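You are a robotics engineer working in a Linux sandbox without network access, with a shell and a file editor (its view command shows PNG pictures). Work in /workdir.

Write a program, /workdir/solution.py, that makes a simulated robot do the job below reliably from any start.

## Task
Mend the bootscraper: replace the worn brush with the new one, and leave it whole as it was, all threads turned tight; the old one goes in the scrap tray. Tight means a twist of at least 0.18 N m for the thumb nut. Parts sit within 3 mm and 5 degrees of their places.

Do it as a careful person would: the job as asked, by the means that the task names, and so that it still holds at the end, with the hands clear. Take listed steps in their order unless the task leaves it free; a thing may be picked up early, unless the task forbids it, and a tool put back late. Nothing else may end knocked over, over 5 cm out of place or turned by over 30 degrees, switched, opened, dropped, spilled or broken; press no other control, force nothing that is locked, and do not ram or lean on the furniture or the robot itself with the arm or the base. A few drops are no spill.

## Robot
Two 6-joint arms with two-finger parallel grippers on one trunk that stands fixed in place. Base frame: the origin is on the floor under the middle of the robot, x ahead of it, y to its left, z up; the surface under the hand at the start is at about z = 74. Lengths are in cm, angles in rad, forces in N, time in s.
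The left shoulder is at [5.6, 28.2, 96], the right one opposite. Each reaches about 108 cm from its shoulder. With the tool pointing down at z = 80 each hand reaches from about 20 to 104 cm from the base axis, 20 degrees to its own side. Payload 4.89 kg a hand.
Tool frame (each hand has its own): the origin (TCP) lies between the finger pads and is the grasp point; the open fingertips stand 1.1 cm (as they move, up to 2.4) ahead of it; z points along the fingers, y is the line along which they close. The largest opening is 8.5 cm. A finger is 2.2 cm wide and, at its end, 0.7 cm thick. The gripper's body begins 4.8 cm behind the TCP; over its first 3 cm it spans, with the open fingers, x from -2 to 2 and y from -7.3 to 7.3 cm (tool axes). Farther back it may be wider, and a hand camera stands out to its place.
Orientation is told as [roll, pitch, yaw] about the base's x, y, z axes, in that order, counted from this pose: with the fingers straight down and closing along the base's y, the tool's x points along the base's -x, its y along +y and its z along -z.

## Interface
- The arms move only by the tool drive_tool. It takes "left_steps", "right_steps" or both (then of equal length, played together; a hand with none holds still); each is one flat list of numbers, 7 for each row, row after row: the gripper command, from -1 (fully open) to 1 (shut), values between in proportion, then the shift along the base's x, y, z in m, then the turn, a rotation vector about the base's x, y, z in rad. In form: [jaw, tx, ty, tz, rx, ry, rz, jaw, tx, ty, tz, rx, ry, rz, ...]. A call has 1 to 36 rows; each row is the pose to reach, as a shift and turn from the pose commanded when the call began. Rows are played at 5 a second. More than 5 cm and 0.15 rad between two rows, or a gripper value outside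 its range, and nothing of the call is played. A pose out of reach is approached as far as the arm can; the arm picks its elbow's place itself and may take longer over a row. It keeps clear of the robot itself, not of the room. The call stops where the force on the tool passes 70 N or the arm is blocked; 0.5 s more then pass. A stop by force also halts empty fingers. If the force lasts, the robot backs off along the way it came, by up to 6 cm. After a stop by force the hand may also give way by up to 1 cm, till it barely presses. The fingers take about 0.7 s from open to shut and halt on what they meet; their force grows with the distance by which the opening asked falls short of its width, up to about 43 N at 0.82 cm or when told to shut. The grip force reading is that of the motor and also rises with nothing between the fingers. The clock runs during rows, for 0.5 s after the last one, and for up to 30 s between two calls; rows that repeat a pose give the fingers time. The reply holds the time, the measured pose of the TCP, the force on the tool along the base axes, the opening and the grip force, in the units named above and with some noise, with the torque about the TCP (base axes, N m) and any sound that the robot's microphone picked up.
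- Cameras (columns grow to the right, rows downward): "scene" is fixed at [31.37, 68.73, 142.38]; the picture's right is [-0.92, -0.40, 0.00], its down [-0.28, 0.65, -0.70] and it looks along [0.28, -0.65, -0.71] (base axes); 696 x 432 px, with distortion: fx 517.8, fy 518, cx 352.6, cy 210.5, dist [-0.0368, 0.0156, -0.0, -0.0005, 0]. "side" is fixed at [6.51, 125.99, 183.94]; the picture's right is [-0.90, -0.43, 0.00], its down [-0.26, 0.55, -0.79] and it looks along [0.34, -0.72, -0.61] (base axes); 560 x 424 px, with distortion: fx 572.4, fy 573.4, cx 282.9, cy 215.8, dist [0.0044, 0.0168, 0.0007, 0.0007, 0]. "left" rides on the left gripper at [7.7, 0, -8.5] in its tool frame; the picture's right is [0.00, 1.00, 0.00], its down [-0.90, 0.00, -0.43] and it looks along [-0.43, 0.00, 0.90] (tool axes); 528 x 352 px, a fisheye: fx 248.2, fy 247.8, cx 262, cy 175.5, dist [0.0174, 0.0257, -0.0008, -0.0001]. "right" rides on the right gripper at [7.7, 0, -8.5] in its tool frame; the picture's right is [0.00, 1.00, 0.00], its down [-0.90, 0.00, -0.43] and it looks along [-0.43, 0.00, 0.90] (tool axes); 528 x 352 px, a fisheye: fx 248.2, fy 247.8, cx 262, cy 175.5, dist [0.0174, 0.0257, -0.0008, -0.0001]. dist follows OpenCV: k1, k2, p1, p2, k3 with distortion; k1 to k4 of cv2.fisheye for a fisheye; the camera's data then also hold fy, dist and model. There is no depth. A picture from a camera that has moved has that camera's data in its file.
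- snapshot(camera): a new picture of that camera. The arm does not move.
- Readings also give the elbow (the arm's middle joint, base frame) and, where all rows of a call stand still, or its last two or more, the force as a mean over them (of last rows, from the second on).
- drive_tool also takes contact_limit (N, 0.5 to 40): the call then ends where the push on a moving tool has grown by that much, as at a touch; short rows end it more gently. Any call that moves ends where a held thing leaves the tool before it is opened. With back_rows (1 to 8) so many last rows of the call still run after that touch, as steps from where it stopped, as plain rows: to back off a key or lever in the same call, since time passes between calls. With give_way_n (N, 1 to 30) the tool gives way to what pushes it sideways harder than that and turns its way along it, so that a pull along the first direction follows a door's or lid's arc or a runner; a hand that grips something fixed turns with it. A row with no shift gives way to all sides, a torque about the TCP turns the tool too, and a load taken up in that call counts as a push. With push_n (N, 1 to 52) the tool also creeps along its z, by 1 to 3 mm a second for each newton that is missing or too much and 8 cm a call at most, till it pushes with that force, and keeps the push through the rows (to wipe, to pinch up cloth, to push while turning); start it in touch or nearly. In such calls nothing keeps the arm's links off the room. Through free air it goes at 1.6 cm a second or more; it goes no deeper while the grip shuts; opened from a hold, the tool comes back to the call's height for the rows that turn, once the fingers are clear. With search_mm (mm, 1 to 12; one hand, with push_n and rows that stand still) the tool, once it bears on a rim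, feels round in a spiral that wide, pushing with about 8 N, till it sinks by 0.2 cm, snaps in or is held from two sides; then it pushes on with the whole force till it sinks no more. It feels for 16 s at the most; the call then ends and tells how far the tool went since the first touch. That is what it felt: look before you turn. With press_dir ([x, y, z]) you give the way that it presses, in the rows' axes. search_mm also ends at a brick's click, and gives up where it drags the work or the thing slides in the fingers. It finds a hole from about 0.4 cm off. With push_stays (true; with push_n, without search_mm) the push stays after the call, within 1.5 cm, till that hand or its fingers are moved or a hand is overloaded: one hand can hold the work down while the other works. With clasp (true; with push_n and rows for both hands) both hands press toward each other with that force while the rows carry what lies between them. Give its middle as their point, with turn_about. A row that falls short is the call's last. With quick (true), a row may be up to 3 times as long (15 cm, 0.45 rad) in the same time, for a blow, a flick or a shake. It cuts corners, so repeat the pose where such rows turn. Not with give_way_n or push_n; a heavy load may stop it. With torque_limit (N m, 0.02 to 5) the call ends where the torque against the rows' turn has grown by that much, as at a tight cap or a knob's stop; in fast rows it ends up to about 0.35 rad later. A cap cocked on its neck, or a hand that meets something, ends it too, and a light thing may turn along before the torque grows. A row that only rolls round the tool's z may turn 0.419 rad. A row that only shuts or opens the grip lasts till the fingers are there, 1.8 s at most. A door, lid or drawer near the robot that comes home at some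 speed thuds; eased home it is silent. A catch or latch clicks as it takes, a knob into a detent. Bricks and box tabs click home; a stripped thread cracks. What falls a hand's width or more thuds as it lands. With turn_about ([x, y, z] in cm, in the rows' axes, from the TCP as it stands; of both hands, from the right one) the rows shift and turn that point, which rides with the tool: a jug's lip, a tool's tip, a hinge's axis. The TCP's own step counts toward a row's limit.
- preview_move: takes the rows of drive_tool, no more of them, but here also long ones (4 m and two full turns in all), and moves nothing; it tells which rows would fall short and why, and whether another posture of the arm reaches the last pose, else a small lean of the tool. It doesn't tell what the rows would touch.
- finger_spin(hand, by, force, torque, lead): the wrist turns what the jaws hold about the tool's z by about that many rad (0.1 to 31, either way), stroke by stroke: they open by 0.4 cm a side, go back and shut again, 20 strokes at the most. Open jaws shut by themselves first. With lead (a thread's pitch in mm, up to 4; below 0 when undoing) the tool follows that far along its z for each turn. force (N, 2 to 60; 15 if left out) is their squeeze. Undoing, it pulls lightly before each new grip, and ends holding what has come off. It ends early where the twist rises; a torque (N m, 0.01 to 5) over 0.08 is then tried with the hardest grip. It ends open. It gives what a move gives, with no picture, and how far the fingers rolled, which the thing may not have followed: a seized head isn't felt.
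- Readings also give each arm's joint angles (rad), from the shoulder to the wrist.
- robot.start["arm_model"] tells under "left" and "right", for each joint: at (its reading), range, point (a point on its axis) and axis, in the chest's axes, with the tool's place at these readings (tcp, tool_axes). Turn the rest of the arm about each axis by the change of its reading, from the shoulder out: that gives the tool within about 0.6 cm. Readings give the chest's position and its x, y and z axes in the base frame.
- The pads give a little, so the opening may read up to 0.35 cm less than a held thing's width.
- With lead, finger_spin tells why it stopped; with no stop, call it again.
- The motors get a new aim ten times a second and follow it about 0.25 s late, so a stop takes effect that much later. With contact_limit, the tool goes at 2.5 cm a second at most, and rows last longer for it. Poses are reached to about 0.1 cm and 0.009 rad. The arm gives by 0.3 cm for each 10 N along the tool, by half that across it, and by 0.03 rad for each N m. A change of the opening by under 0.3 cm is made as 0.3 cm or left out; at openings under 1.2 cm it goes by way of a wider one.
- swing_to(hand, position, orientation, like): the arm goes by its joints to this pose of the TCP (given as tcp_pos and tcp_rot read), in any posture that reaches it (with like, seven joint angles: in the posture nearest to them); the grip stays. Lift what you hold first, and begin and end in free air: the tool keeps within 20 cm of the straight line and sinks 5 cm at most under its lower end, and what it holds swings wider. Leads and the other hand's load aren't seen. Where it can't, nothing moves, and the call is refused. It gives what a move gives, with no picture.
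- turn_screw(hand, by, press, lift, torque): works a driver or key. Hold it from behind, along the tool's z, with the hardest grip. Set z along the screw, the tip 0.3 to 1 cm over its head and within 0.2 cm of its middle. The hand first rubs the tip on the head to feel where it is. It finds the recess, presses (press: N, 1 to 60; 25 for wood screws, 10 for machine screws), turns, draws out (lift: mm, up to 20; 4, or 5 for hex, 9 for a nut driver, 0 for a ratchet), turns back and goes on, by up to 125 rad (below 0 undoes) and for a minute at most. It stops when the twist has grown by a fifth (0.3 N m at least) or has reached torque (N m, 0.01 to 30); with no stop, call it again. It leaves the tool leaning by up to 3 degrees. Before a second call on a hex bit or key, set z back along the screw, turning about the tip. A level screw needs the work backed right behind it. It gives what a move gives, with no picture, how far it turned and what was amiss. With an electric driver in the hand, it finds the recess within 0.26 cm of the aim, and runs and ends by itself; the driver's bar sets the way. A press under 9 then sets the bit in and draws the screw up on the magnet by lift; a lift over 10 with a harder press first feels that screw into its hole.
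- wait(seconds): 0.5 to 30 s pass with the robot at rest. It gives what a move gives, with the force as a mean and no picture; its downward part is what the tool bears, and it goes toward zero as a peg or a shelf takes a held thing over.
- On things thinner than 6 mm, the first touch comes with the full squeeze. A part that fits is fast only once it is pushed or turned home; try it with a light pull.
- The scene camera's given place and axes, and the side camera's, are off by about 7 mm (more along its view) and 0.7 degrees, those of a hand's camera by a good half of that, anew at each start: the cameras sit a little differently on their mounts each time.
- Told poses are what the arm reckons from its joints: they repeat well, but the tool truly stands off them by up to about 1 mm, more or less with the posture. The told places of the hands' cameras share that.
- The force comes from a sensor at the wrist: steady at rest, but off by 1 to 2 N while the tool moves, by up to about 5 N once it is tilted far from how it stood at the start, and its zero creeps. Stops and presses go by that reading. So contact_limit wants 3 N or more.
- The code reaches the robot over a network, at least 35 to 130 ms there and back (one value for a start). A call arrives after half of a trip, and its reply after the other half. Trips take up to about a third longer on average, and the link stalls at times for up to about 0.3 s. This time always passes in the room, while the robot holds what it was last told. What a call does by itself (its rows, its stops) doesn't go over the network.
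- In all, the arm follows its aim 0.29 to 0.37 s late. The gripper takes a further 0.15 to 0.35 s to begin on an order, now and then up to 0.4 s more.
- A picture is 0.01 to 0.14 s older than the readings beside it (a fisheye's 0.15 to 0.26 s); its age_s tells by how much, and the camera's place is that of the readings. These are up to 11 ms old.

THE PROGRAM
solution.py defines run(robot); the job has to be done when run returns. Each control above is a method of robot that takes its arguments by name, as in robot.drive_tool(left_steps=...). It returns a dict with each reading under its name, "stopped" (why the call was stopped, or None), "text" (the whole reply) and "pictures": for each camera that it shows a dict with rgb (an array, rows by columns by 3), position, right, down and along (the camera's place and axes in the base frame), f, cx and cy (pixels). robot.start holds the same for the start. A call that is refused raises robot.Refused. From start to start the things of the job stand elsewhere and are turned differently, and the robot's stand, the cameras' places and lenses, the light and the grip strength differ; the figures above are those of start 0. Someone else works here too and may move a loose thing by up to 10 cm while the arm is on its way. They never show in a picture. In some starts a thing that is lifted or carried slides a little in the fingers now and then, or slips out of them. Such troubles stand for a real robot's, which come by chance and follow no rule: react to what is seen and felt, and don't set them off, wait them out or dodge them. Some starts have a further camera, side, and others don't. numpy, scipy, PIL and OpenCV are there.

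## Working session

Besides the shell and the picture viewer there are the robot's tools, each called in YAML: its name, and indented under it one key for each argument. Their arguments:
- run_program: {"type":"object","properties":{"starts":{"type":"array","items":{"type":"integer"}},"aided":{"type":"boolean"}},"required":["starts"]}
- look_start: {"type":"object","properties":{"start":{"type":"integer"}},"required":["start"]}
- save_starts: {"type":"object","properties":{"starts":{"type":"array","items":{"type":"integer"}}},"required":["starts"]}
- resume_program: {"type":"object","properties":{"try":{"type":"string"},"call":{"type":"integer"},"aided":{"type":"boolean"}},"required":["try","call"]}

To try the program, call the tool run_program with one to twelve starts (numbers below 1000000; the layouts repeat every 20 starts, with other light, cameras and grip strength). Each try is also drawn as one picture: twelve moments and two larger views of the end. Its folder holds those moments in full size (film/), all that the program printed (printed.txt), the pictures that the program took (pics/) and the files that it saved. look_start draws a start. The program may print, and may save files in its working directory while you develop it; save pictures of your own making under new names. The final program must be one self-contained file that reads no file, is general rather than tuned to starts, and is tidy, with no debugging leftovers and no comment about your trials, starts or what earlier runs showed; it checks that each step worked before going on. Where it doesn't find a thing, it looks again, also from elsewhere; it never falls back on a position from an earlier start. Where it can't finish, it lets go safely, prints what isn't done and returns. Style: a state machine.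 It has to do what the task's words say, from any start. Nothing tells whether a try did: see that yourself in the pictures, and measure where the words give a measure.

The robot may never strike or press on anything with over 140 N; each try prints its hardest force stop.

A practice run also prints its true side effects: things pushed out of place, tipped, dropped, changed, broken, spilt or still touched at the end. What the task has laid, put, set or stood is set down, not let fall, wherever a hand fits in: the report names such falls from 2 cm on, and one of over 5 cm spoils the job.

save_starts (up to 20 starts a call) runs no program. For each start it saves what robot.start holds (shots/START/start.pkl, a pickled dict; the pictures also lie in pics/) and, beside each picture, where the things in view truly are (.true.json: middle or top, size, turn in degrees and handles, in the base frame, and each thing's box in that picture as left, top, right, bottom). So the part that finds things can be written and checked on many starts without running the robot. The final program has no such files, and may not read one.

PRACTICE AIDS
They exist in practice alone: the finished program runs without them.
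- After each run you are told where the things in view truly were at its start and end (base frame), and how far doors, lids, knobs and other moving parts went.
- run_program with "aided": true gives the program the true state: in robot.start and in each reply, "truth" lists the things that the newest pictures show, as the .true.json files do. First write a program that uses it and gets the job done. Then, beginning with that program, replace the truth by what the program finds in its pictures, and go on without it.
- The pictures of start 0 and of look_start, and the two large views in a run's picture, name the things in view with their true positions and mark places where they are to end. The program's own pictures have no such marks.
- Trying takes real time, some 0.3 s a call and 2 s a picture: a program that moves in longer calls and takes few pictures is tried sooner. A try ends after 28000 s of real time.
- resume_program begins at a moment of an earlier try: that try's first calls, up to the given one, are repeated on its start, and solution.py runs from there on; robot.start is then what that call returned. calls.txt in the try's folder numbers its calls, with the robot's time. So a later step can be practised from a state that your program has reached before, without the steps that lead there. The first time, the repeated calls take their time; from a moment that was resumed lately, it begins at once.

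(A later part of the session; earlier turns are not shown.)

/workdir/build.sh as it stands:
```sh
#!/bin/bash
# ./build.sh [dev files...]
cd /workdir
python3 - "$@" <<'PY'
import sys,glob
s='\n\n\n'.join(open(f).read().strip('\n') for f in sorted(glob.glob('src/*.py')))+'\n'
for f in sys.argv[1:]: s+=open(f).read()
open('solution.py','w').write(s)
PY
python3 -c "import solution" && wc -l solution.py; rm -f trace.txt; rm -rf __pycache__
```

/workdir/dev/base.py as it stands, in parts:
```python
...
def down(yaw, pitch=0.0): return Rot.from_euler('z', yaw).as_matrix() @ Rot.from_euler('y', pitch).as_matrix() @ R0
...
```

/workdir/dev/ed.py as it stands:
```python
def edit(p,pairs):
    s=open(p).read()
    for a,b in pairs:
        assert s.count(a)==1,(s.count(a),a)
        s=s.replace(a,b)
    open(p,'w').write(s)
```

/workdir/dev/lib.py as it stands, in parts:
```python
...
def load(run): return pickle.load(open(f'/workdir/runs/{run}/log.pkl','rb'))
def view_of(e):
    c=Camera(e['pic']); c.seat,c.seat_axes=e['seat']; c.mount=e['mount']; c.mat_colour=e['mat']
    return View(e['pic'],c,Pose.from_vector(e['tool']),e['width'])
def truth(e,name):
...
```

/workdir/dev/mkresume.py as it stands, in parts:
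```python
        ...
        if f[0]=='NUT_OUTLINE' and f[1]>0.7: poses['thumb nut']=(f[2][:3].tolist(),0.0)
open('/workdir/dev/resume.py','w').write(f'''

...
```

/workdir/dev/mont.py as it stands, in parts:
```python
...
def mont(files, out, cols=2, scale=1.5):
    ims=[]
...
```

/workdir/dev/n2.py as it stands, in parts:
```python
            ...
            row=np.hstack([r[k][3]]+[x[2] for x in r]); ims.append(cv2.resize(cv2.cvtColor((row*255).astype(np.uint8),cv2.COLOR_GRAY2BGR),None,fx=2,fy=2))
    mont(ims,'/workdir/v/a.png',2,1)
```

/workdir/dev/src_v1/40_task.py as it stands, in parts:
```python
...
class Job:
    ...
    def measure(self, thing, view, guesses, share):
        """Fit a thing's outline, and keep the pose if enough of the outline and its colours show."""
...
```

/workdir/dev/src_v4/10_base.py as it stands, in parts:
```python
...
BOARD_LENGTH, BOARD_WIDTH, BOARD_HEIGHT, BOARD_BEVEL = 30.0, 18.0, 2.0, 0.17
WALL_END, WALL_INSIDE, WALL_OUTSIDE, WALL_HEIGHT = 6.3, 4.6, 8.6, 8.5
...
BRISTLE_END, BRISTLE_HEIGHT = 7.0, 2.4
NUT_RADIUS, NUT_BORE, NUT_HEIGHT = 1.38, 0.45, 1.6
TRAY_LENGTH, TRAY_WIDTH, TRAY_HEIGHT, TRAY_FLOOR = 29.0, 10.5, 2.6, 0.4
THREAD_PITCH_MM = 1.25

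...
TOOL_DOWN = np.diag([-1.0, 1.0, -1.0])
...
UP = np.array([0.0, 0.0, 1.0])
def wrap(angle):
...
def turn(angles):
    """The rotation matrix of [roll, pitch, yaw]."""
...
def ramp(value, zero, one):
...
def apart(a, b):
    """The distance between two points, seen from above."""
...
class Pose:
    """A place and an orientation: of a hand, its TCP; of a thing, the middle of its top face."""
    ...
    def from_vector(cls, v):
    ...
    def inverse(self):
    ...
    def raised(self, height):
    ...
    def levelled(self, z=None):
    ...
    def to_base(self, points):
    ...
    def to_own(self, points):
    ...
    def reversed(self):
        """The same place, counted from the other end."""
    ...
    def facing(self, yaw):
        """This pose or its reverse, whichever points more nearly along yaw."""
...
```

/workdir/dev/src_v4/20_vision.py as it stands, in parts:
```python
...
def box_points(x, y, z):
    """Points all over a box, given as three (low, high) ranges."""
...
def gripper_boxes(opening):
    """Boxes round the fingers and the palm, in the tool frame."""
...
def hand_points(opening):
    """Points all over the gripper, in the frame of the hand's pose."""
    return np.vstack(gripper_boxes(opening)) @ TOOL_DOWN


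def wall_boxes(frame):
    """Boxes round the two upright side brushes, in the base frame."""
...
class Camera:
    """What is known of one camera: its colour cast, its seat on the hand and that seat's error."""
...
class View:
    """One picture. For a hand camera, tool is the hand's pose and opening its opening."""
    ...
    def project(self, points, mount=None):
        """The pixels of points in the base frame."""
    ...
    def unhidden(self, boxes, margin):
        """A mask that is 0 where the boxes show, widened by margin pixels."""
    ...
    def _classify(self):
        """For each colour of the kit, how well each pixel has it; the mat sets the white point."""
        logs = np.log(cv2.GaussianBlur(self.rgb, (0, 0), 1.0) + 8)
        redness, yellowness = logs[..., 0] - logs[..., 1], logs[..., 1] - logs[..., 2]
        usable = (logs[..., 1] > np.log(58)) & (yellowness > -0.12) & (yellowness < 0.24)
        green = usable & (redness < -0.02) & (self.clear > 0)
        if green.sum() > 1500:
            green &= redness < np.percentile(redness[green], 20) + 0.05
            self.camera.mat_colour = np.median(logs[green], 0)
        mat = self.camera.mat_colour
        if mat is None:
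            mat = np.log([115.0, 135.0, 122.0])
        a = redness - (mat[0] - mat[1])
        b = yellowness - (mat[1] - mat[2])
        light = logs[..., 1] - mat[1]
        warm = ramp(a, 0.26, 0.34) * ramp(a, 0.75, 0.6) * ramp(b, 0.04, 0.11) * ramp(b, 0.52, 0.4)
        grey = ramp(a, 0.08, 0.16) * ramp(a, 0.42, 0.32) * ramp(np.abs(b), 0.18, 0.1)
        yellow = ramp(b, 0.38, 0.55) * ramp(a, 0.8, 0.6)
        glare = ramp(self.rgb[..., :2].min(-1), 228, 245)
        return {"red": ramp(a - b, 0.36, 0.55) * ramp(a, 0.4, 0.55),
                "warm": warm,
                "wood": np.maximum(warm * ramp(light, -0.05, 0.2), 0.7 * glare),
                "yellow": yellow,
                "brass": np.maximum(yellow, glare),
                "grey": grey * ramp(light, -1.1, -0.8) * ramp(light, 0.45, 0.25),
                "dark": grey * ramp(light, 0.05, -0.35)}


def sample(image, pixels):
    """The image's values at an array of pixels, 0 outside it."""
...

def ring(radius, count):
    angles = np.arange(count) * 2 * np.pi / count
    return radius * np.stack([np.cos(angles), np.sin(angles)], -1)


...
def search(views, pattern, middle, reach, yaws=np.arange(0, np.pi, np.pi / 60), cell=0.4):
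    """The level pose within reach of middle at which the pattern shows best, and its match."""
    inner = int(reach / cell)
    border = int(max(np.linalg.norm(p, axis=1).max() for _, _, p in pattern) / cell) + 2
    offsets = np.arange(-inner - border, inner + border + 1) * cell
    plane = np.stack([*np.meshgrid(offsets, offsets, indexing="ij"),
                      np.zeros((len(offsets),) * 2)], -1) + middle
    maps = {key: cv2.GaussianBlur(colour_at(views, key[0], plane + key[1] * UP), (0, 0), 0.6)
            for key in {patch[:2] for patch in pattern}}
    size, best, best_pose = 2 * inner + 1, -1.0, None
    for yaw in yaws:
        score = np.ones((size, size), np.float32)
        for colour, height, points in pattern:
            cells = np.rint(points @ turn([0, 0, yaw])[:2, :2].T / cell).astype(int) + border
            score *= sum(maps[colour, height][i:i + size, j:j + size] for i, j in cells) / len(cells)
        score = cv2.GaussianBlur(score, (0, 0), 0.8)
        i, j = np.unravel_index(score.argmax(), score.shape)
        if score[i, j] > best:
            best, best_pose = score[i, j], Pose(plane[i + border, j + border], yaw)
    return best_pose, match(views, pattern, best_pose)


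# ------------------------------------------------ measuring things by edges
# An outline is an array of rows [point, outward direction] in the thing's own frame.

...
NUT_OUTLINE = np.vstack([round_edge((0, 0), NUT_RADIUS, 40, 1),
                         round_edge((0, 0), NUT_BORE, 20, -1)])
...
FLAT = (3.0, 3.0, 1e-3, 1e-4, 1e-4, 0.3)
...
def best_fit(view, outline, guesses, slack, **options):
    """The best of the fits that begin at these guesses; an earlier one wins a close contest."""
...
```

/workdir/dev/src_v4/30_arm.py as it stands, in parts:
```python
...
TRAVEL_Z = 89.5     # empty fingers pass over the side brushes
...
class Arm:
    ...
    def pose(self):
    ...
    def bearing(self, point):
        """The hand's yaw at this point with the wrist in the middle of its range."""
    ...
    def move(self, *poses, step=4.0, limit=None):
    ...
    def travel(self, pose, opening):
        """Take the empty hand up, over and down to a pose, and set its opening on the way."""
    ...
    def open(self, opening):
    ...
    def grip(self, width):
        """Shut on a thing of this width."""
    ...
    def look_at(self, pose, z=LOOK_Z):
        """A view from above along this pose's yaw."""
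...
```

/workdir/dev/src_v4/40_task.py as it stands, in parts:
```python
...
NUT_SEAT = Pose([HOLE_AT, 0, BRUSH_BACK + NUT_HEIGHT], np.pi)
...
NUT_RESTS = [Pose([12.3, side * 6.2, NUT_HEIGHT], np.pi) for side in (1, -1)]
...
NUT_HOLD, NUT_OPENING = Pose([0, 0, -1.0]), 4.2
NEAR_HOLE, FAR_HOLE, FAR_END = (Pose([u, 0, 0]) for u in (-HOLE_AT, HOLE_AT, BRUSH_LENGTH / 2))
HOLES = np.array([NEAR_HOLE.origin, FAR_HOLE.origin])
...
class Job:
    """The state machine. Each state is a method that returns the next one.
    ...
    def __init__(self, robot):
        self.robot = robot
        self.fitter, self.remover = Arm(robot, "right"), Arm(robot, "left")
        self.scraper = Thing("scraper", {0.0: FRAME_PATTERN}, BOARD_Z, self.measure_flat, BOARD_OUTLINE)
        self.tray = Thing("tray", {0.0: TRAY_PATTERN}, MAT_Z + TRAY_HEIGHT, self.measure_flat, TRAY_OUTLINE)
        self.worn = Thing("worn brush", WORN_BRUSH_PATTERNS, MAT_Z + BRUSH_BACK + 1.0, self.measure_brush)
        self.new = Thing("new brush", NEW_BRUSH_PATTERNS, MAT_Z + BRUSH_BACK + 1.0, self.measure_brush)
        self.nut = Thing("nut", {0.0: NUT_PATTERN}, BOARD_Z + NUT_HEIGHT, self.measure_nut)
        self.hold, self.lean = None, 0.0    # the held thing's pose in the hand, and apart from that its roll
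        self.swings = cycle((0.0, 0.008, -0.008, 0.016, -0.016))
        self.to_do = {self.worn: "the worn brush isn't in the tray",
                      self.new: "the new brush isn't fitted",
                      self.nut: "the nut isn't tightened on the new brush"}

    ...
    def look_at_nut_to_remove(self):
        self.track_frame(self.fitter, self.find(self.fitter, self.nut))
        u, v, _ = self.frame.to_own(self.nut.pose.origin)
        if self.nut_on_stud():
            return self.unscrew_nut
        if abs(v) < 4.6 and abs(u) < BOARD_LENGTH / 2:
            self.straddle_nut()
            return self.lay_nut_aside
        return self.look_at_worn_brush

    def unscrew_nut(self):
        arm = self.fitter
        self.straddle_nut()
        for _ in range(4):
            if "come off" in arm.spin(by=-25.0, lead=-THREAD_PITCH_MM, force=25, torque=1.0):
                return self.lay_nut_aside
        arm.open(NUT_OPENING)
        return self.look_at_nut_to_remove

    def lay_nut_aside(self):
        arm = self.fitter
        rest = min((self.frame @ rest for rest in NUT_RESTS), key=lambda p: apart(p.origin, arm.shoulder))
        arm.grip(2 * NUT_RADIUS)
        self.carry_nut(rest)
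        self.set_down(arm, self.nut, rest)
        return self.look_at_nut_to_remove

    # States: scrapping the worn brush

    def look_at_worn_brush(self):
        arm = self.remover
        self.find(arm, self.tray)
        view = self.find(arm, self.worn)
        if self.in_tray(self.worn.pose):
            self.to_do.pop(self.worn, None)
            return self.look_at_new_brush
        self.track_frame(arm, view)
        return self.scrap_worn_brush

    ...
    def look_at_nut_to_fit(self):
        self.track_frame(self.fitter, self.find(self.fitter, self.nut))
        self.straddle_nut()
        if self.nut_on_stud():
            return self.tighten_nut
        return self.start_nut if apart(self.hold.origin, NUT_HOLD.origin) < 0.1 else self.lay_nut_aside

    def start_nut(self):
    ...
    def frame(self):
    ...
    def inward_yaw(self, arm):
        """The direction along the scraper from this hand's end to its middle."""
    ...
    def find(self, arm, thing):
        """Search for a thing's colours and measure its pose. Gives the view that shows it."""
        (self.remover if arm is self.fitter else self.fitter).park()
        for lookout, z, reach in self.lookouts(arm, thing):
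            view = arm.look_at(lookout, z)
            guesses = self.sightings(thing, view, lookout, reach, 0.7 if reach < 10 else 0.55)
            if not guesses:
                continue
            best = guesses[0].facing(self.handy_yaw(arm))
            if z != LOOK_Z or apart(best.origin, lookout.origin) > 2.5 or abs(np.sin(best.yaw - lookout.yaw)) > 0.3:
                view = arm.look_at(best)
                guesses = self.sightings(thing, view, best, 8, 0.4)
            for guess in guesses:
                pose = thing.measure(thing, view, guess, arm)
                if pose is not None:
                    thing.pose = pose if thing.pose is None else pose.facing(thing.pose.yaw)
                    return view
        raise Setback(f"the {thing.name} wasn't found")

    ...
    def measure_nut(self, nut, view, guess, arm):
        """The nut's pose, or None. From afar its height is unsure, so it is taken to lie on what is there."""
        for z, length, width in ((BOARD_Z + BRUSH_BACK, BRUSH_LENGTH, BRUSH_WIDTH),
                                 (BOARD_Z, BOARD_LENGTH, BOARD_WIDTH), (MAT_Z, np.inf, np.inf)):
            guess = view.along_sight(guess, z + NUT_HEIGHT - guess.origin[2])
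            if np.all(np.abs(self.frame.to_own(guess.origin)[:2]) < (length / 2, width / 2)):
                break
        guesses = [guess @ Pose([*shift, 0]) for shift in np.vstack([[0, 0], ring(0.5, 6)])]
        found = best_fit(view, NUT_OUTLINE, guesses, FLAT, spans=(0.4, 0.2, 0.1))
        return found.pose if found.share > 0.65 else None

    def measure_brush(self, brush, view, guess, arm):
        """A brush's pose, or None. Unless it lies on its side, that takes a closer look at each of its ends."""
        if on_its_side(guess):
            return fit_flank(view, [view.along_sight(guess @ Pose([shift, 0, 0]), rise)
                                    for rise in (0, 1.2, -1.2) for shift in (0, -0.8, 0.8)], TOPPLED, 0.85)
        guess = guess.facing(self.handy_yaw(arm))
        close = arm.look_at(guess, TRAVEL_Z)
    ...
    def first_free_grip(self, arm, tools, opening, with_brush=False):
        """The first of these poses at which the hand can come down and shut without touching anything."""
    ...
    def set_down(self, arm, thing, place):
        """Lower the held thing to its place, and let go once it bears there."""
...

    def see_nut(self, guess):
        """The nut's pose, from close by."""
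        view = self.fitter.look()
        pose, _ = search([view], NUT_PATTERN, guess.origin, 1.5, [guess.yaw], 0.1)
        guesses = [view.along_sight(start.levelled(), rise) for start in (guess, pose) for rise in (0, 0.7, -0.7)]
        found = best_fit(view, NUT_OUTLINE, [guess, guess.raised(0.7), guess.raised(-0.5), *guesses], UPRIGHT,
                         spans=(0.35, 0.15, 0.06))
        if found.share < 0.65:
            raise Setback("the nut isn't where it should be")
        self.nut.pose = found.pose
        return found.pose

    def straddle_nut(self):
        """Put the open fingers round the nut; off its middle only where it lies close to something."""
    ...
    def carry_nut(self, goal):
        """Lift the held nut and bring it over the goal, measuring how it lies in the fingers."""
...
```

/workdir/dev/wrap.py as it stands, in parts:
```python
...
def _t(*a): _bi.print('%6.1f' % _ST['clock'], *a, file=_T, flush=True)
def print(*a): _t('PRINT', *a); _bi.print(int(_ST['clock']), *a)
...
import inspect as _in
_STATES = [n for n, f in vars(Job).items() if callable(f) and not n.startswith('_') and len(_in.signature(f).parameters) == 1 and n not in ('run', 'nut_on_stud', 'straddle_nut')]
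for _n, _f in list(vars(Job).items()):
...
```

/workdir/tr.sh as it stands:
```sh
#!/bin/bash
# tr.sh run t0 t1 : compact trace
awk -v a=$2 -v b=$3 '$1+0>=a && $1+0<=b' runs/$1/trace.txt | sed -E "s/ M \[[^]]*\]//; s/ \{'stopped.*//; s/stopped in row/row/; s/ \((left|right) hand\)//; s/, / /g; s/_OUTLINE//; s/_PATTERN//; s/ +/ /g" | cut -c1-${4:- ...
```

```bash
cd /workdir && cat > dev/p1.py <<'E'
import sys; sys.path.insert(0,'/workdir/dev')
from ed import edit
edit('/workdir/src/10_base.py',[
("NUT_RADIUS, NUT_BORE, NUT_HEIGHT = 1.38, 0.45, 1.6\n",
 "NUT_RADIUS, NUT_BORE, NUT_HEIGHT = 1.38, 0.45, 1.6\nNUT_HEAD, COLLAR_RADIUS = 1.0, 0.88\n"),
])
edit('/workdir/src/20_vision.py',[
('''                "brass": np.maximum(yellow, glare),
''','''                "brass": np.maximum(yellow, glare),
                "any brass": np.maximum(ramp(b, 0.38, 0.55), ramp(self.rgb[..., :2].min(-1), 215, 235)),
'''),
('''# ------------------------------------------------ measuring things by edges
''','''# ------------------------------------------ telling how the nut lies by its shape

# The nut rests upright, on the edges of its head and its collar, on its rim, or upside down.
NUT_TILTS = (0.0, 0.9, np.pi / 2, np.pi)
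# Its head and its collar, about the middle of the head.
NUT_PARTS = [np.array([(*p, z) for p in ring(radius, 20) for z in (-NUT_HEAD / 2, end)])
             for radius, end in ((NUT_RADIUS, NUT_HEAD / 2), (COLLAR_RADIUS, NUT_HEAD / 2 - NUT_HEIGHT))]


def silhouette(view, parts, middle, cell, reach):
    """What the convex parts hide of a level grid that reaches so many cells from its middle."""
    mask = np.zeros((2 * reach + 1,) * 2, np.uint8)
    for part in parts:
        sight = view.place() - part
        cells = (part + sight * (middle[2] - part[:, 2:]) / sight[:, 2:] - middle)[:, 1::-1] / cell + reach
        cv2.fillConvexPoly(mask, cv2.convexHull(np.rint(8 * cells).astype(np.int32)), 1, shift=3)
    return mask.astype(np.float32)


def fit_nut_shape(views, guess, boxes, cell=0.06, reach=42, slack=20):
    """Match the nut's silhouettes to views from all sides. Gives how well they agree, its pose and its tilt.

    The pose is that of an upright nut on the same spot, with the yaw from the head to the collar.
    """
    plane = level_grid(guess.origin, reach + slack, cell)
    brass, seen = [], []
    for view in views:
        pixels = view.project(plane)
        seen.append(sample(view.clear * view.unhidden(boxes, 2), pixels))
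        brass.append(seen[-1] * sample(view.colours["any brass"].astype(np.float32), pixels))
    found = []
    for tilt in NUT_TILTS:
        for yaw in np.arange(0, 2 * np.pi, np.pi / 18) if 0 < tilt < np.pi else [guess.yaw]:
            parts = [part @ turn([0, -tilt, yaw]).T for part in NUT_PARTS]
            place = guess.origin - (np.vstack(parts)[:, 2].min() + NUT_HEIGHT) * UP
            shapes = [silhouette(view, [place + part for part in parts], guess.origin, cell, reach) for view in views]
            both, shape = (sum(cv2.matchTemplate(image, mask, cv2.TM_CCORR) for image, mask in zip(images, shapes))
                           for images in (brass, seen))
            overlap = both / (shape + np.sum(brass) - both + 1)
            i, j = np.unravel_index(overlap.argmax(), overlap.shape)
            found.append((overlap[i, j], Pose(plane[i + reach, j + reach], yaw), tilt))
    return max(found, key=itemgetter(0))


# ------------------------------------------------ measuring things by edges
'''),
('''def ring(radius, count):''','''def level_grid(middle, reach, cell):
    """The points of a square that reaches so many cells from its middle, by rows and columns."""
    offsets = np.arange(-reach, reach + 1) * cell
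    return np.stack([*np.meshgrid(offsets, offsets, indexing="ij"), np.zeros((len(offsets),) * 2)], -1) + middle


def ring(radius, count):'''),
('''    offsets = np.arange(-inner - border, inner + border + 1) * cell
    plane = np.stack([*np.meshgrid(offsets, offsets, indexing="ij"),
                      np.zeros((len(offsets),) * 2)], -1) + middle
''','''    plane = level_grid(middle, inner + border, cell)
'''),
])
edit('/workdir/src/40_task.py',[
('''        self.swings = cycle(''','''        self.nut_tilt = 0.0
        self.swings = cycle('''),
('''        if abs(v) < 4.6 and abs(u) < BOARD_LENGTH / 2:
''','''        if self.nut_tilt or (abs(v) < WALL_INSIDE and abs(u) < BOARD_LENGTH / 2):
'''),
('''    def lay_nut_aside(self):
        arm = self.fitter
        rest = min((self.frame @ rest for rest in NUT_RESTS), key=lambda p: apart(p.origin, arm.shoulder))
        arm.grip(2 * NUT_RADIUS)
        self.carry_nut(rest)
        self.set_down(arm, self.nut, rest)
        return self.look_at_nut_to_remove
''','''    def lay_nut_aside(self):
        arm, rest = self.fitter, self.nut_rest()
        arm.grip(2 * NUT_RADIUS)
        if self.nut_tilt:
            return self.stand_nut_up
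        self.carry_nut(rest)
        self.set_down(arm, self.nut, rest)
        return self.look_at_nut_to_remove

    def stand_nut_up(self):
        """A fallen nut is set down with the hand tipped out over the board's end, which turns its head upward."""
        arm, rest = self.fitter, self.nut_rest().reversed()
        tipped = Pose(rest.origin, rest.yaw, min(self.nut_tilt, 1.05))
        self.carry_nut(rest)
        arm.move(tipped.raised(2.5) @ self.hold.inverse, step=1.0)
        self.set_down(arm, self.nut, tipped)
        arm.move(arm.aim @ Pose(4 * UP), step=0.5)
        return self.look_at_nut_to_remove
'''),
('''        return self.start_nut if apart(self.hold.origin, NUT_HOLD.origin) < 0.1 else self.lay_nut_aside
''','''        if self.nut_tilt or apart(self.hold.origin, NUT_HOLD.origin) > 0.1:
            return self.lay_nut_aside
        return self.start_nut
'''),
('''        found = best_fit(view, NUT_OUTLINE, guesses, FLAT, spans=(0.4, 0.2, 0.1))
        return found.pose if found.share > 0.65 else None
''','''        found = best_fit(view, NUT_OUTLINE, guesses, FLAT, spans=(0.4, 0.2, 0.1))
        if found.share > 0.65 and apart(found.pose.origin, (self.frame @ NUT_SEAT).origin) < 0.7:
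            self.nut_tilt = 0.0
            return found.pose
        views = [arm.look_at(Pose(guess.origin, arm.bearing(guess.origin) + angle), TRAVEL_Z)
                 for angle in np.pi / 4 * np.array([3, 1, -1, -3])]
        overlap, pose, self.nut_tilt = fit_nut_shape(views, guess, wall_boxes(self.frame))
        return pose if overlap > 0.6 else None
'''),
('''                    thing.pose = pose if thing.pose is None else pose.facing(thing.pose.yaw)
''','''                    thing.pose = pose if thing.pose is None or thing is self.nut else pose.facing(thing.pose.yaw)
'''),
('''    def see_nut(self, guess):
        """The nut's pose, from close by."""
''','''    def nut_rest(self):
        return min((self.frame @ rest for rest in NUT_RESTS), key=lambda p: apart(p.origin, self.fitter.shoulder))

    def see_nut(self, guess):
        """The nut's pose, from close by; a fallen nut has no level face to measure."""
        if self.nut_tilt:
            return guess
'''),
('''        arm = self.fitter
        turns = sorted(np.arange(-12, 12) * np.pi / 12, key=abs)
        tools = [Pose(self.nut.pose.origin, self.inward_yaw(arm) + angle) @ Pose([shift, 0, 0]) @ NUT_HOLD.inverse
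                 for shift in (0, 0.6, -0.6) for angle in turns]
        tool = self.first_free_grip(arm, tools, NUT_OPENING, with_brush=True)
        self.hold = Pose(tool.to_own(self.nut.pose.origin))
        arm.travel(tool.raised(3), NUT_OPENING)
        resting = self.nut.pose.origin[2]
        seen = self.see_nut(self.nut.pose)
        if 0 < resting - seen.origin[2] < 0.6:
            seen = seen.levelled(resting)
        tool = Pose(seen.origin, tool.yaw) @ self.hold.inverse
        arm.move(tool.raised(2), tool, step=0.3, limit=5)
''','''        arm, nut = self.fitter, self.nut.pose
        yaws = self.inward_yaw(arm) + np.array(sorted(np.arange(-12, 12) * np.pi / 12, key=abs))
        if self.nut_tilt == np.pi:
            grips = [Pose(nut.origin + 0.2 * UP, yaw, -0.35) for yaw in yaws]
        else:
            grips = [Pose(nut.origin, yaw) for yaw in ([nut.yaw] if self.nut_tilt else yaws)]
        tools = [grip @ Pose([shift, 0, 0]) @ NUT_HOLD.inverse for shift in (0, 0.6, -0.6) for grip in grips]
        tool = self.first_free_grip(arm, tools, NUT_OPENING, with_brush=True)
        self.hold = Pose(tool.to_own(nut.origin))
        arm.travel(tool.raised(3), NUT_OPENING)
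        seen = self.see_nut(nut)
        if 0 < nut.origin[2] - seen.origin[2] < 0.6:
            seen = seen.levelled(nut.origin[2])
        tool = Pose(seen.origin, tool.yaw, tool.pitch) @ self.hold.inverse
        arm.move(tool.raised(2), tool, step=0.3, limit=5)
'''),
])
E
python3 dev/p1.py && cat > dev/nutlab.py <<'E'


# ---- dev: tip the nut over on purpose, then let the program right it; ends before the brushes
_LAB = {'n': 0}
_shape0 = fit_nut_shape
def fit_nut_shape(views, guess, boxes):
    r = _shape0(views, guess, boxes); _LOG[-1]['shape'] = (guess.vector, r[0], r[1].vector, r[2]); _t('    shape', '%.2f' % r[0], r[1], 'tilt %.0f' % np.degrees(r[2]))
    t = [x for x in _ST['last_truth'] or [] if x['name'] == 'thumb nut']
    print('shape %.2f tilt %.0f' % (r[0], np.degrees(r[2])), 'true', *([t[0].get('tilt', 0), np.round(_ST['job'].frame.to_own(t[0]['centre']), 1)] if t else [])); return r
def _topple(s):
    if 'rng' not in _LAB: _LAB['rng'] = np.random.default_rng(int(np.asarray(s.robot.start['pictures']['scene']['rgb']).sum()))
    _LAB['n'] += 1; rng = _LAB['rng']
    if _LAB['n'] > _CYCLES: return None
    arm = s.fitter; s.straddle_nut(); arm.grip(2 * NUT_RADIUS)
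    place = s.frame @ Pose([rng.uniform(10.5, 12), rng.choice([-1, 1]) * rng.uniform(4.8, 6.5), NUT_HEIGHT], rng.uniform(-0.6, 0.6))
    s.carry_nut(place)
    tipped = Pose(place.origin, place.yaw, rng.uniform(0.9, 1.15))
    arm.move(tipped.raised(2.5) @ s.hold.inverse, step=1.0)
    arm.move(tipped.raised(rng.choice([0.3, 1.0, 2.0, 3.0])) @ s.hold.inverse, step=1.0)
    s.nut.pose = place; arm.open(4.4); arm.move(arm.aim @ Pose(4 * UP), step=0.5)
    print('TOPPLED')
    return s.look_at_nut_to_remove
_topple.__name__ = 'topple'; Job.look_at_worn_brush = _topple
VISITS_ALLOWED = 16
_CYCLES = 3
E
grep -n "_STATES =" dev/wrap.py && sed -i "s/n not in ('run', 'nut_on_stud', 'straddle_nut')/n not in ('run', 'nut_on_stud', 'straddle_nut', 'nut_rest')/" dev/wrap.py && python3 dev/mkresume.py 027_start132 637 look_at_nut_to_remove && ./build.sh dev/wrap.py dev/nutlab.py dev/resume.py
```

```text
60:_STATES = [n for n, f in vars(Job).items() if callable(f) and not n.startswith('_') and len(_in.signature(f).parameters) == 1 and n not in ('run', 'nut_on_stud', 'straddle_nut')]
1539 solution.py
```

resume_program:
  try: "027_start132"
  call: 276
  aided: true

```text
start 132: the program ran to its end; ended at 1143 s after 314 calls; force stops 0; side effects: none; picture: runs/028_start132/film.png
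truly, at the start (base frame, cm): scraper frame middle [58.3, -4.5, 79.8], turned -91.0 degrees; new brush middle [58.6, -35.4, 76.6], turned -153.0 degrees; thumb nut middle [58.1, -16.0, 79.0], turned -91.0 degrees; worn brush middle [58.3, -4.5, 78.6], turned -91.0 degrees; scrap tray top [62.7, 17.9, 75.0], turned 1.0 degrees; scrap tray middle [62.7, 17.9, 75.9], turned 1.0 degrees; scraper kit board middle [63.2, -8.1, 74.3], turned -89.0 degrees
truly, at the end (base frame, cm): scraper frame middle [58.3, -4.5, 79.8], turned -91.0 degrees; new brush middle [58.3, -4.5, 78.6], turned -91.0 degrees; thumb nut middle [52.8, -17.4, 78.0], turned 122.0 degrees; worn brush middle [62.8, 17.3, 77.0], turned 3.0 degrees; scrap tray top [62.7, 17.9, 75.0], turned 1.0 degrees; scrap tray middle [62.7, 17.9, 75.9], turned 1.0 degrees; scraper kit board middle [63.2, -8.1, 74.3], turned -89.0 degrees; scraper leaflet middle [96.2, -9.9, 87.3], turned -75.0 degrees
668 shape 0.71 tilt 90 true 90 [13.  -5.2  1.4]
668 look_at_nut_to_remove: there is no room for a grip
698 shape 0.74 tilt 90 true 90 [13.  -5.2  1.4]
698 look_at_nut_to_remove: there is no room for a grip
729 shape 0.75 tilt 90 true 90 [13.  -5.2  1.4]
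729 look_at_nut_to_remove: there is no room for a grip
760 shape 0.74 tilt 90 true 90 [13.  -5.2  1.4]
760 look_at_nut_to_remove: there is no room for a grip
793 shape 0.73 tilt 90 true 90 [13.  -5.2  1.4]
793 look_at_nut_to_remove: there is no room for a grip
824 shape 0.74 tilt 90 true 90 [13.  -5.2  1.4]
824 look_at_nut_to_remove: there is no room for a grip
855 shape 0.76 tilt 90 true 90 [13.  -5.2  1.4]
855 look_at_nut_to_remove: there is no room for a grip
885 shape 0.73 tilt 90 true 90 [13.  -5.2  1.4]
885 look_at_nut_to_remove: there is no room for a grip
916 shape 0.75 tilt 90 true 90 [13.  -5.2  1.4]
916 look_at_nut_to_remove: there is no room for a grip
947 shape 0.76 tilt 90 true 90 [13.  -5.2  1.4]
947 look_at_nut_to_remove: there is no room for a grip
978 shape 0.73 tilt 90 true 90 [13.  -5.2  1.4]
978 look_at_nut_to_remove: there is no room for a grip
1008 shape 0.77 tilt 90 true 90 [13.  -5.2  1.4]
1008 look_at_nut_to_remove: there is no room for a grip
1039 shape 0.75 tilt 90 true 90 [13.  -5.2  1.4]
1039 look_at_nut_to_remove: there is no room for a grip
1070 shape 0.73 tilt 90 true 90 [13.  -5.2  1.4]
1070 look_at_nut_to_remove: there is no room for a grip
1100 shape 0.74 tilt 90 true 90 [13.  -5.2  1.4]
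1100 look_at_nut_to_remove: there is no room for a grip
1131 shape 0.73 tilt 90 true 90 [13.  -5.2  1.4]
1131 look_at_nut_to_remove: there is no room for a grip
1142 Not done: the new brush isn't fitted; the nut isn't tightened on the new brush
```

```bash
cd /workdir && ./tr.sh 028_start132 637 670 200 | grep -v '#' | head -30; cd dev; cat > n4.py <<'E'
from lib import *
ims=[]
for a in sys.argv[1:]:
    run,ii=a.split(':'); L=load(run)
    idx=[i for i,e in enumerate(L) if 'shape' in e]
    for k in (range(len(idx)) if ii=='all' else map(int,ii.split(','))):
        i=idx[k]; views=[view_of(e) for e in L[i-3:i+1]]; g=Pose.from_vector(L[i]['shape'][0]); fr=Pose.from_vector(L[i]['frame'])
        t0=time.time(); ov,pose,tilt=fit_nut_shape(views,g,wall_boxes(fr)); t=truth(L[i],'thumb nut')
        print(run,k,'%.2f'%ov,fr.inverse@pose,round(np.degrees(tilt)),'true',t and (t.get('tilt'),fr.to_own(t['centre'])),'%.1fs'%(time.time()-t0))
        plane=level_grid(pose.origin,50,0.06); row=[]
        parts=[p@turn([0,-tilt,pose.yaw]).T for p in NUT_PARTS]; place=pose.origin-(np.vstack(parts)[:,2].min()+NUT_HEIGHT)*UP
        for v in views:
            px=v.project(plane); im=sample(v.rgb,px)[...,::-1].astype(np.uint8); B=cv2.cvtColor((255*sample(v.colours['any brass'].astype(np.float32),px)*(0.5+0.5*sample(v.clear*v.unhidden(wall_boxes(fr),2),px))).astype(np.uint8),cv2.COLOR_GRAY2BGR)
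            T=silhouette(v,[place+p for p in parts],pose.origin,0.06,50).astype(np.uint8)
            B=B.copy(); cv2.drawContours(B,cv2.findContours(T,0,1)[0],-1,(0,0,255),1); row+=[im,B]
        im=cv2.resize(np.hstack(row),None,fx=1.7,fy=1.7); cv2.putText(im,'%s %d %.2f %d'%(run,k,ov,np.degrees(tilt)),(2,12),0,.45,(0,255,0),1); ims.append(im)
mont(ims,'/workdir/v/a.png',1,1)
E
python3 n4.py 028_start132:0,1
```

```text
 637.5 TRUTH scraper frame [58.3 -4.5 79.8] -91.0 0
 637.5 TRUTH new brush [58.3 -4.5 78.6] -91.0 0
 637.5 TRUTH thumb nut [52.8 -17.4 78.0] 122.0 90
 637.5 TRUTH worn brush [62.8 17.3 77.0] 3.0 0
 637.5 TRUTH scraper kit board [63.2 -8.1 74.3] -89.0 0
 637.5 TRUTH scrap tray [62.7 17.9 75.9] 1.0 0
 637.5 TRUTH scraper leaflet [96.2 -9.9 87.3] -75.0 0
 637.5 >> look_at_nut_to_remove
 637.5 > find right nut
 644.5 look 0 right [47.82 -16.73 98.99 | -0.1 -0.1 0.11]
 644.5 search NUT 0.78 [52.45 -17.35 78.20 | 0.0 0.0 88.84]
 649.2 look 1 right [52.34 -21.32 99.01 | 0.1 -0.1 88.52]
 649.2 search NUT 0.93 [52.85 -17.35 78.20 | 0.0 0.0 88.84]
 649.2 best NUT 0.55 n7 [52.55 -17.36 78.20 | -0.0 0.0 114.39] moved [-0.01 0.30 -0.00 | -0.0 0.0 25.54]
 653.4 look 2 right [56.24 -19.51 89.53 | -0.2 -0.1 148.11]
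 658.3 look 3 right [50.76 -20.69 89.50 | -0.1 0.1 58.27]
 663.2 look 4 right [49.43 -15.23 89.49 | 0.0 0.0 -31.80]
 668.1 look 5 right [54.95 -14.01 89.47 | 0.0 0.1 -121.58]
 668.1 shape 0.71 [52.55 -17.53 78.20 | 0.0 0.0 30.00] tilt 90
 668.1 PRINT shape 0.71 tilt 90 true 90 [13. -5.2 1.4]
 668.1 fit BOARD 0.93 [58.33 -4.49 76.60 | -0.0 0.0 -91.22] moved [0.01 0.06 -0.00 | -0.0 0.0 -0.07] 
 668.1 > straddle_nut
 668.1 PRINT look_at_nut_to_remove: there is no room for a grip
 668.1 >> look_at_nut_to_remove
 668.1 > find right nut
028_start132 0 0.71 [13.16 -5.45 1.60 | -0.0 0.0 121.16] 90 true (90, array([13.02, -5.2 ,  1.4 ])) 0.5s
028_start132 1 0.74 [13.14 -5.41 1.60 | -0.0 0.0 121.16] 90 true (90, array([13.02, -5.2 ,  1.4 ])) 0.5s
```

View /workdir/v/a.png

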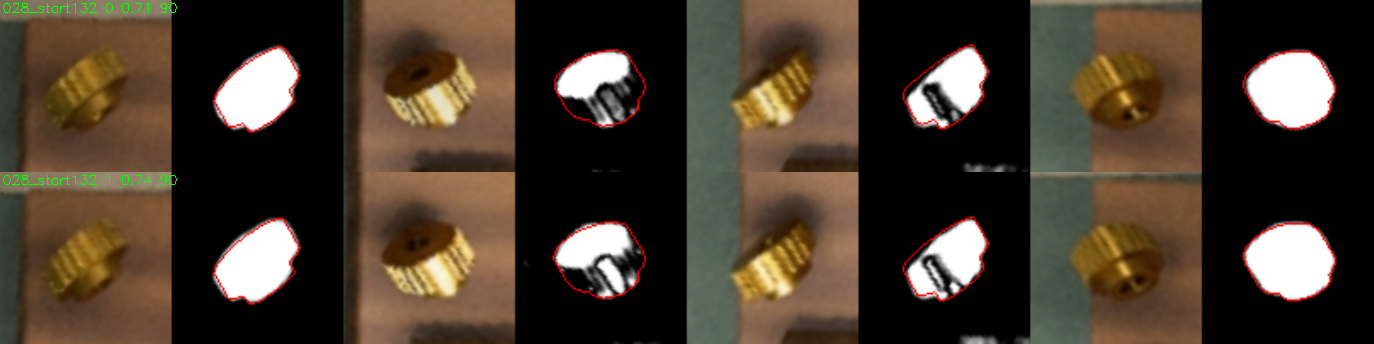

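```bash
cd /workdir && python3 - <<'E'
import cv2,pickle,sys,numpy as np
sys.path.insert(0,'dev')
from lib import *
st=pickle.load(open('/workdir/shots/0/start.pkl','rb'))
ims=[]
for cam in ('scene','side'):
    p=st['pictures'][cam]; v=View(p,Camera(p))
    for h in ('left','right'):
        tool=Pose.from_vector([*st[h+'_tcp_pos'],*st[h+'_tcp_rot']])
        c=tool.to_base([-3,0,6]); x,y=v.project(c); r=int(13*p['f']/np.linalg.norm(v.place()-c))
        im=cv2.resize(cv2.getRectSubPix(np.asarray(p['rgb'])[...,::-1].astype(np.uint8),(2*r,2*r),(float(x),float(y))),(600,600),interpolation=cv2.INTER_CUBIC)
        im=np.clip(im.astype(float)**0.7*5.3,0,255).astype(np.uint8)
        B=np.array([(a,b,c) for a in (-9.2,-6.2) for b in (-1.8,1.8) for c in (7,10.5)]+[(-7.7,0,8.5),(0,0,0)])
        for q in v.project(tool.to_base(B)): cv2.circle(im,(int((q[0]-x+r)*300/r),int((q[1]-y+r)*300/r)),3,(0,255,0),-1)
        ims.append(im)
mont(ims,'/workdir/v/a.png',2,1)
E
```

```text
(no output)
```

View /workdir/v/a.png

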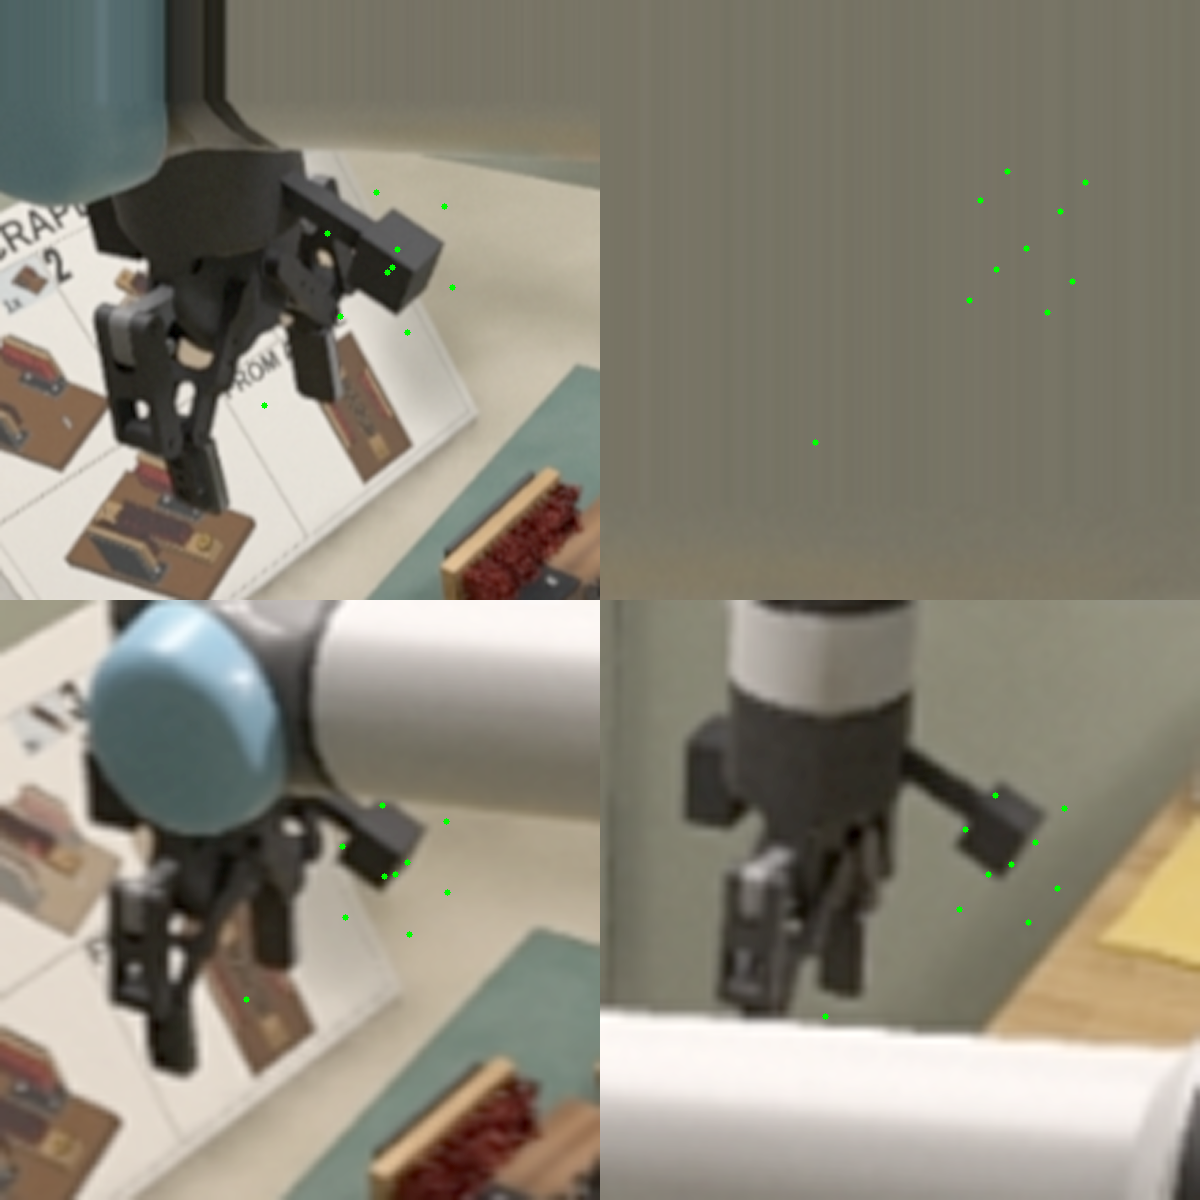

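```bash
cd /workdir && cat > dev/p2.py <<'E'
import sys; sys.path.insert(0,'/workdir/dev')
from ed import edit
edit('/workdir/src/20_vision.py',[
('''    """Points all over the gripper, in the frame of the hand's pose."""
    return np.vstack(gripper_boxes(opening)) @ TOOL_DOWN
''','''    """Points all over the gripper and its camera, in the frame of the hand's pose."""
    camera = box_points((5.0, 10.0), (-1.3, 1.3), (-11.0, -7.9))
    return np.vstack([*gripper_boxes(opening), camera]) @ TOOL_DOWN
'''),
('''np.maximum(ramp(b, 0.38, 0.55), ramp(self.rgb[..., :2].min(-1), 215, 235))''','''np.maximum(ramp(b - a / 2, 0.05, 0.15), glare)'''),
])
edit('/workdir/src/40_task.py',[
('''NEAR_HOLE, FAR_HOLE, FAR_END =''','''# A fallen nut is taken with the hand pitched or rolled, and so much higher that the fingertips stay clear.
NUT_SLANTS = [Pose([0, 0, 0], 0, pitch, roll) @ Pose(back * UP)
              for pitch, roll, back in ((-0.35, 0, 0.25), (0, 0, 0), (0, 0.3, 0.6), (0, -0.3, 0.6), (0.35, 0, 0.25))]
NEAR_HOLE, FAR_HOLE, FAR_END ='''),
('''min(self.nut_tilt, 1.05))''','''min(self.nut_tilt + arm.aim.pitch, 0.96))'''),
('''        if self.nut_tilt == np.pi:
            grips = [Pose(nut.origin + 0.2 * UP, yaw, -0.35) for yaw in yaws]
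        else:
            grips = [Pose(nut.origin, yaw) for yaw in ([nut.yaw] if self.nut_tilt else yaws)]
''','''        grips = [Pose(nut.origin, yaw) for yaw in ([nut.yaw] if 0 < self.nut_tilt < np.pi else yaws)]
        if self.nut_tilt:
            grips = [grip @ slant for slant in NUT_SLANTS for grip in grips]
'''),
('''        arm.travel(tool.raised(3), NUT_OPENING)
        seen''','''        arm.travel(tool @ Pose(3 * UP), NUT_OPENING)
        seen'''),
('''        tool = Pose(seen.origin, tool.yaw, tool.pitch) @ self.hold.inverse
        arm.move(tool.raised(2), tool, step=0.3, limit=5)
''','''        tool = Pose(seen.origin, tool.yaw, tool.pitch, tool.roll) @ self.hold.inverse
        arm.move(tool @ Pose(2 * UP), tool, step=0.3, limit=5)
'''),
])
E
python3 dev/p2.py && ./build.sh dev/wrap.py dev/nutlab.py dev/resume.py
```

```text
1542 solution.py
```

resume_program:
  try: "027_start132"
  call: 276
  aided: true

```text
start 132: the program crashed; ended at 734 s after 53 calls; force stops 0; side effects: none; picture: runs/029_start132/film.png
truly, at the start (base frame, cm): scraper frame middle [58.3, -4.5, 79.8], turned -91.0 degrees; new brush middle [58.6, -35.4, 76.6], turned -153.0 degrees; thumb nut middle [58.1, -16.0, 79.0], turned -91.0 degrees; worn brush middle [58.3, -4.5, 78.6], turned -91.0 degrees; scrap tray top [62.7, 17.9, 75.0], turned 1.0 degrees; scrap tray middle [62.7, 17.9, 75.9], turned 1.0 degrees; scraper kit board middle [63.2, -8.1, 74.3], turned -89.0 degrees
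truly, at the end (base frame, cm): scraper frame middle [58.3, -4.5, 79.8], turned -91.0 degrees; new brush middle [58.3, -4.5, 78.6], turned -91.0 degrees; thumb nut middle [51.8, -16.9, 77.4], turned -67.0 degrees; worn brush middle [62.8, 17.3, 77.0], turned 3.0 degrees; scrap tray top [62.7, 17.9, 75.0], turned 1.0 degrees; scraper kit board middle [63.2, -8.1, 74.3], turned -89.0 degrees; scrap tray middle [62.7, 17.9, 75.9], turned 1.0 degrees; scraper leaflet middle [96.2, -9.9, 87.3], turned -75.0 degrees
668 shape 0.69 tilt 90 true 90 [13.  -5.2  1.4]
734 shape 0.79 tilt 0 true 0 [12.5 -6.2  0.8]
Traceback (most recent call last):
  File "solution.py", line 1492, in run
    _ST['job'] = Job(_Robot(robot)); _ST['job'].run()
                                     ~~~~~~~~~~~~~~^^
  File "solution.py", line 867, in run
    state = state()
  File "solution.py", line 1507, in _topple
    if 'rng' not in _LAB: _LAB['rng'] = np.random.default_rng(int(np.asarray(s.robot.start['pictures']['scene']['rgb']).sum()))
                                                                             ~~~~~~~~~~~~~~~~~~~~~~~~~^^^^^^^^^
KeyError: 'scene'
```

```bash
cd /workdir && sed -i "s/\['pictures'\]\['scene'\]\['rgb'\]).sum()))/['pictures']['right']['rgb']).sum()))/" dev/nutlab.py && ./tr.sh 029_start132 668 712 200 | head -50; cd dev; python3 n4.py 029_start132:all
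```

```text
 668.0 look 5 right [54.94 -13.93 89.49 | -0.2 0.0 -121.81]
 668.0 shape 0.69 [52.55 -17.53 78.20 | 0.0 0.0 30.00] tilt 90
 668.0 PRINT shape 0.69 tilt 90 true 90 [13. -5.2 1.4]
 668.0 fit BOARD 0.96 [58.27 -4.48 76.60 | 0.0 0.0 -91.01] moved [-0.00 0.00 0.00 | -0.0 0.0 0.14] 
 668.0 > straddle_nut
 671.7 #23 drive r 12 [53.05 -16.23 89.48] [0.004 0.002 -0.74] F [0.2 0.6 -0.4] w 4.24 0.0 
 674.8 #24 drive r 12 [51.34 -18.26 89.49] [0.007 0.0 0.522] F [0.1 0.3 -0.3] w 4.24 0.1 
 678.6 #25 drive r 9 co6 [51.27 -18.25 82.16] [0.007 -0.347 0.52] F [-0.3 -0.3 0.3] w 4.24 0.0 
 681.7 #26 drive r 12 co5 [52.17 -17.73 79.38] [0.007 -0.347 0.52] F [-0.6 -0.4 1.1] w 4.24 0.1 
 681.7 >> lay_nut_aside
 683.6 #27 drive r 3 [52.2 -17.73 79.33] [0.004 -0.349 0.522] F [-0.9 -0.5 1.3] w 2.68 34.0 
 683.6 >> stand_nut_up
 683.6 > carry_nut [51.82 -16.66 78.20 | 0.0 0.0 -91.16]
 686.1 #28 drive r 9 co12 [52.21 -17.74 83.1] [0.004 0.005 0.522] F [-0.3 -0.3 -1.2] w 2.68 34.3 
 690.9 #29 drive r 20 co6 [51.83 -16.69 83.12] [0.002 0.002 -1.592] F [0.0 -0.2 -0.4] w 2.68 33.7 
 692.0 #30 drive r 2 [51.83 -16.69 83.12] [0.002 0.002 -1.59] F [0.1 -0.2 -0.8] w 2.68 33.6 
 692.0 hold [0.00 -0.00 -1.25 | 0.0 0.0 0.00]
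 694.7 #31 drive r 10 [51.86 -17.67 81.41] [-0.004 0.958 -1.593] F [-0.6 -0.3 -0.5] w 2.68 33.5 
 694.7 > set_down right nut [51.82 -16.66 78.20 | 0.0 55.0 -91.16]
 696.0 #32 drive r 3 co5 [51.85 -17.7 80.9] [-0.002 0.958 -1.593] F [-0.3 -0.5 -0.6] w 2.68 33.8 
 699.3 #33 drive r 13 co4 [51.78 -17.59 79.42] [-0.002 0.958 -1.593] F [-0.3 -0.6 -0.7] w 2.68 33.7 
 701.5 #34 drive r 13 co4 [51.83 -17.65 78.87] [-0.002 0.958 -1.592] F [-0.7 -0.1 -0.2] w 2.68 33.4 row 8: TOUCH
 703.2 #35 drive r 3 [51.83 -17.65 78.87] [-0.002 0.958 -1.592] F [-0.8 -0.5 0.0] w 4.16 0.1 
 705.7 #36 drive r 9 [51.74 -20.95 81.21] [-0.002 0.958 -1.593] F [-0.5 -0.2 -0.6] w 4.16 0.1 
 705.7 >> look_at_nut_to_remove
 705.7 > find right nut
 707.2 #37 drive r 4 [51.75 -20.96 89.53] [-0.002 0.957 -1.592] F [-0.2 -0.7 -0.9] w 4.16 0.1 
 710.9 #38 drive r 15 [51.81 -20.81 94.65] [0.0 0.449 0.091] F [0.3 0.4 -2.1] w 8.52 0.1 
029_start132 0 0.69 [13.16 -5.45 1.60 | -0.0 0.0 121.16] 90 true (90, array([13.02, -5.2 ,  1.4 ])) 0.4s
029_start132 1 0.79 [12.52 -6.26 1.60 | 0.0 0.0 -180.00] 0 true (0, array([12.54, -6.21,  0.8 ])) 0.5s
```

View /workdir/v/a.png

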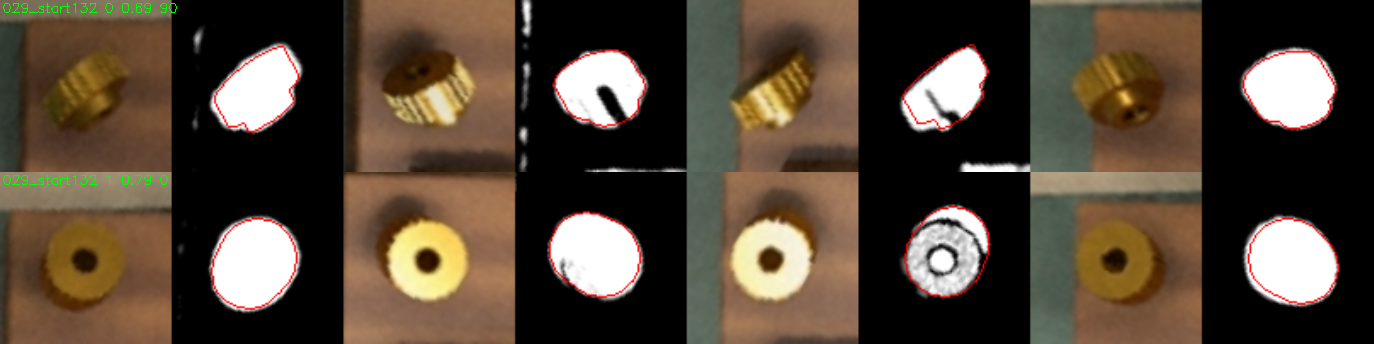

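```bash
cd /workdir
./build.sh dev/wrap.py dev/nutlab.py
```

```text
1521 solution.py
```

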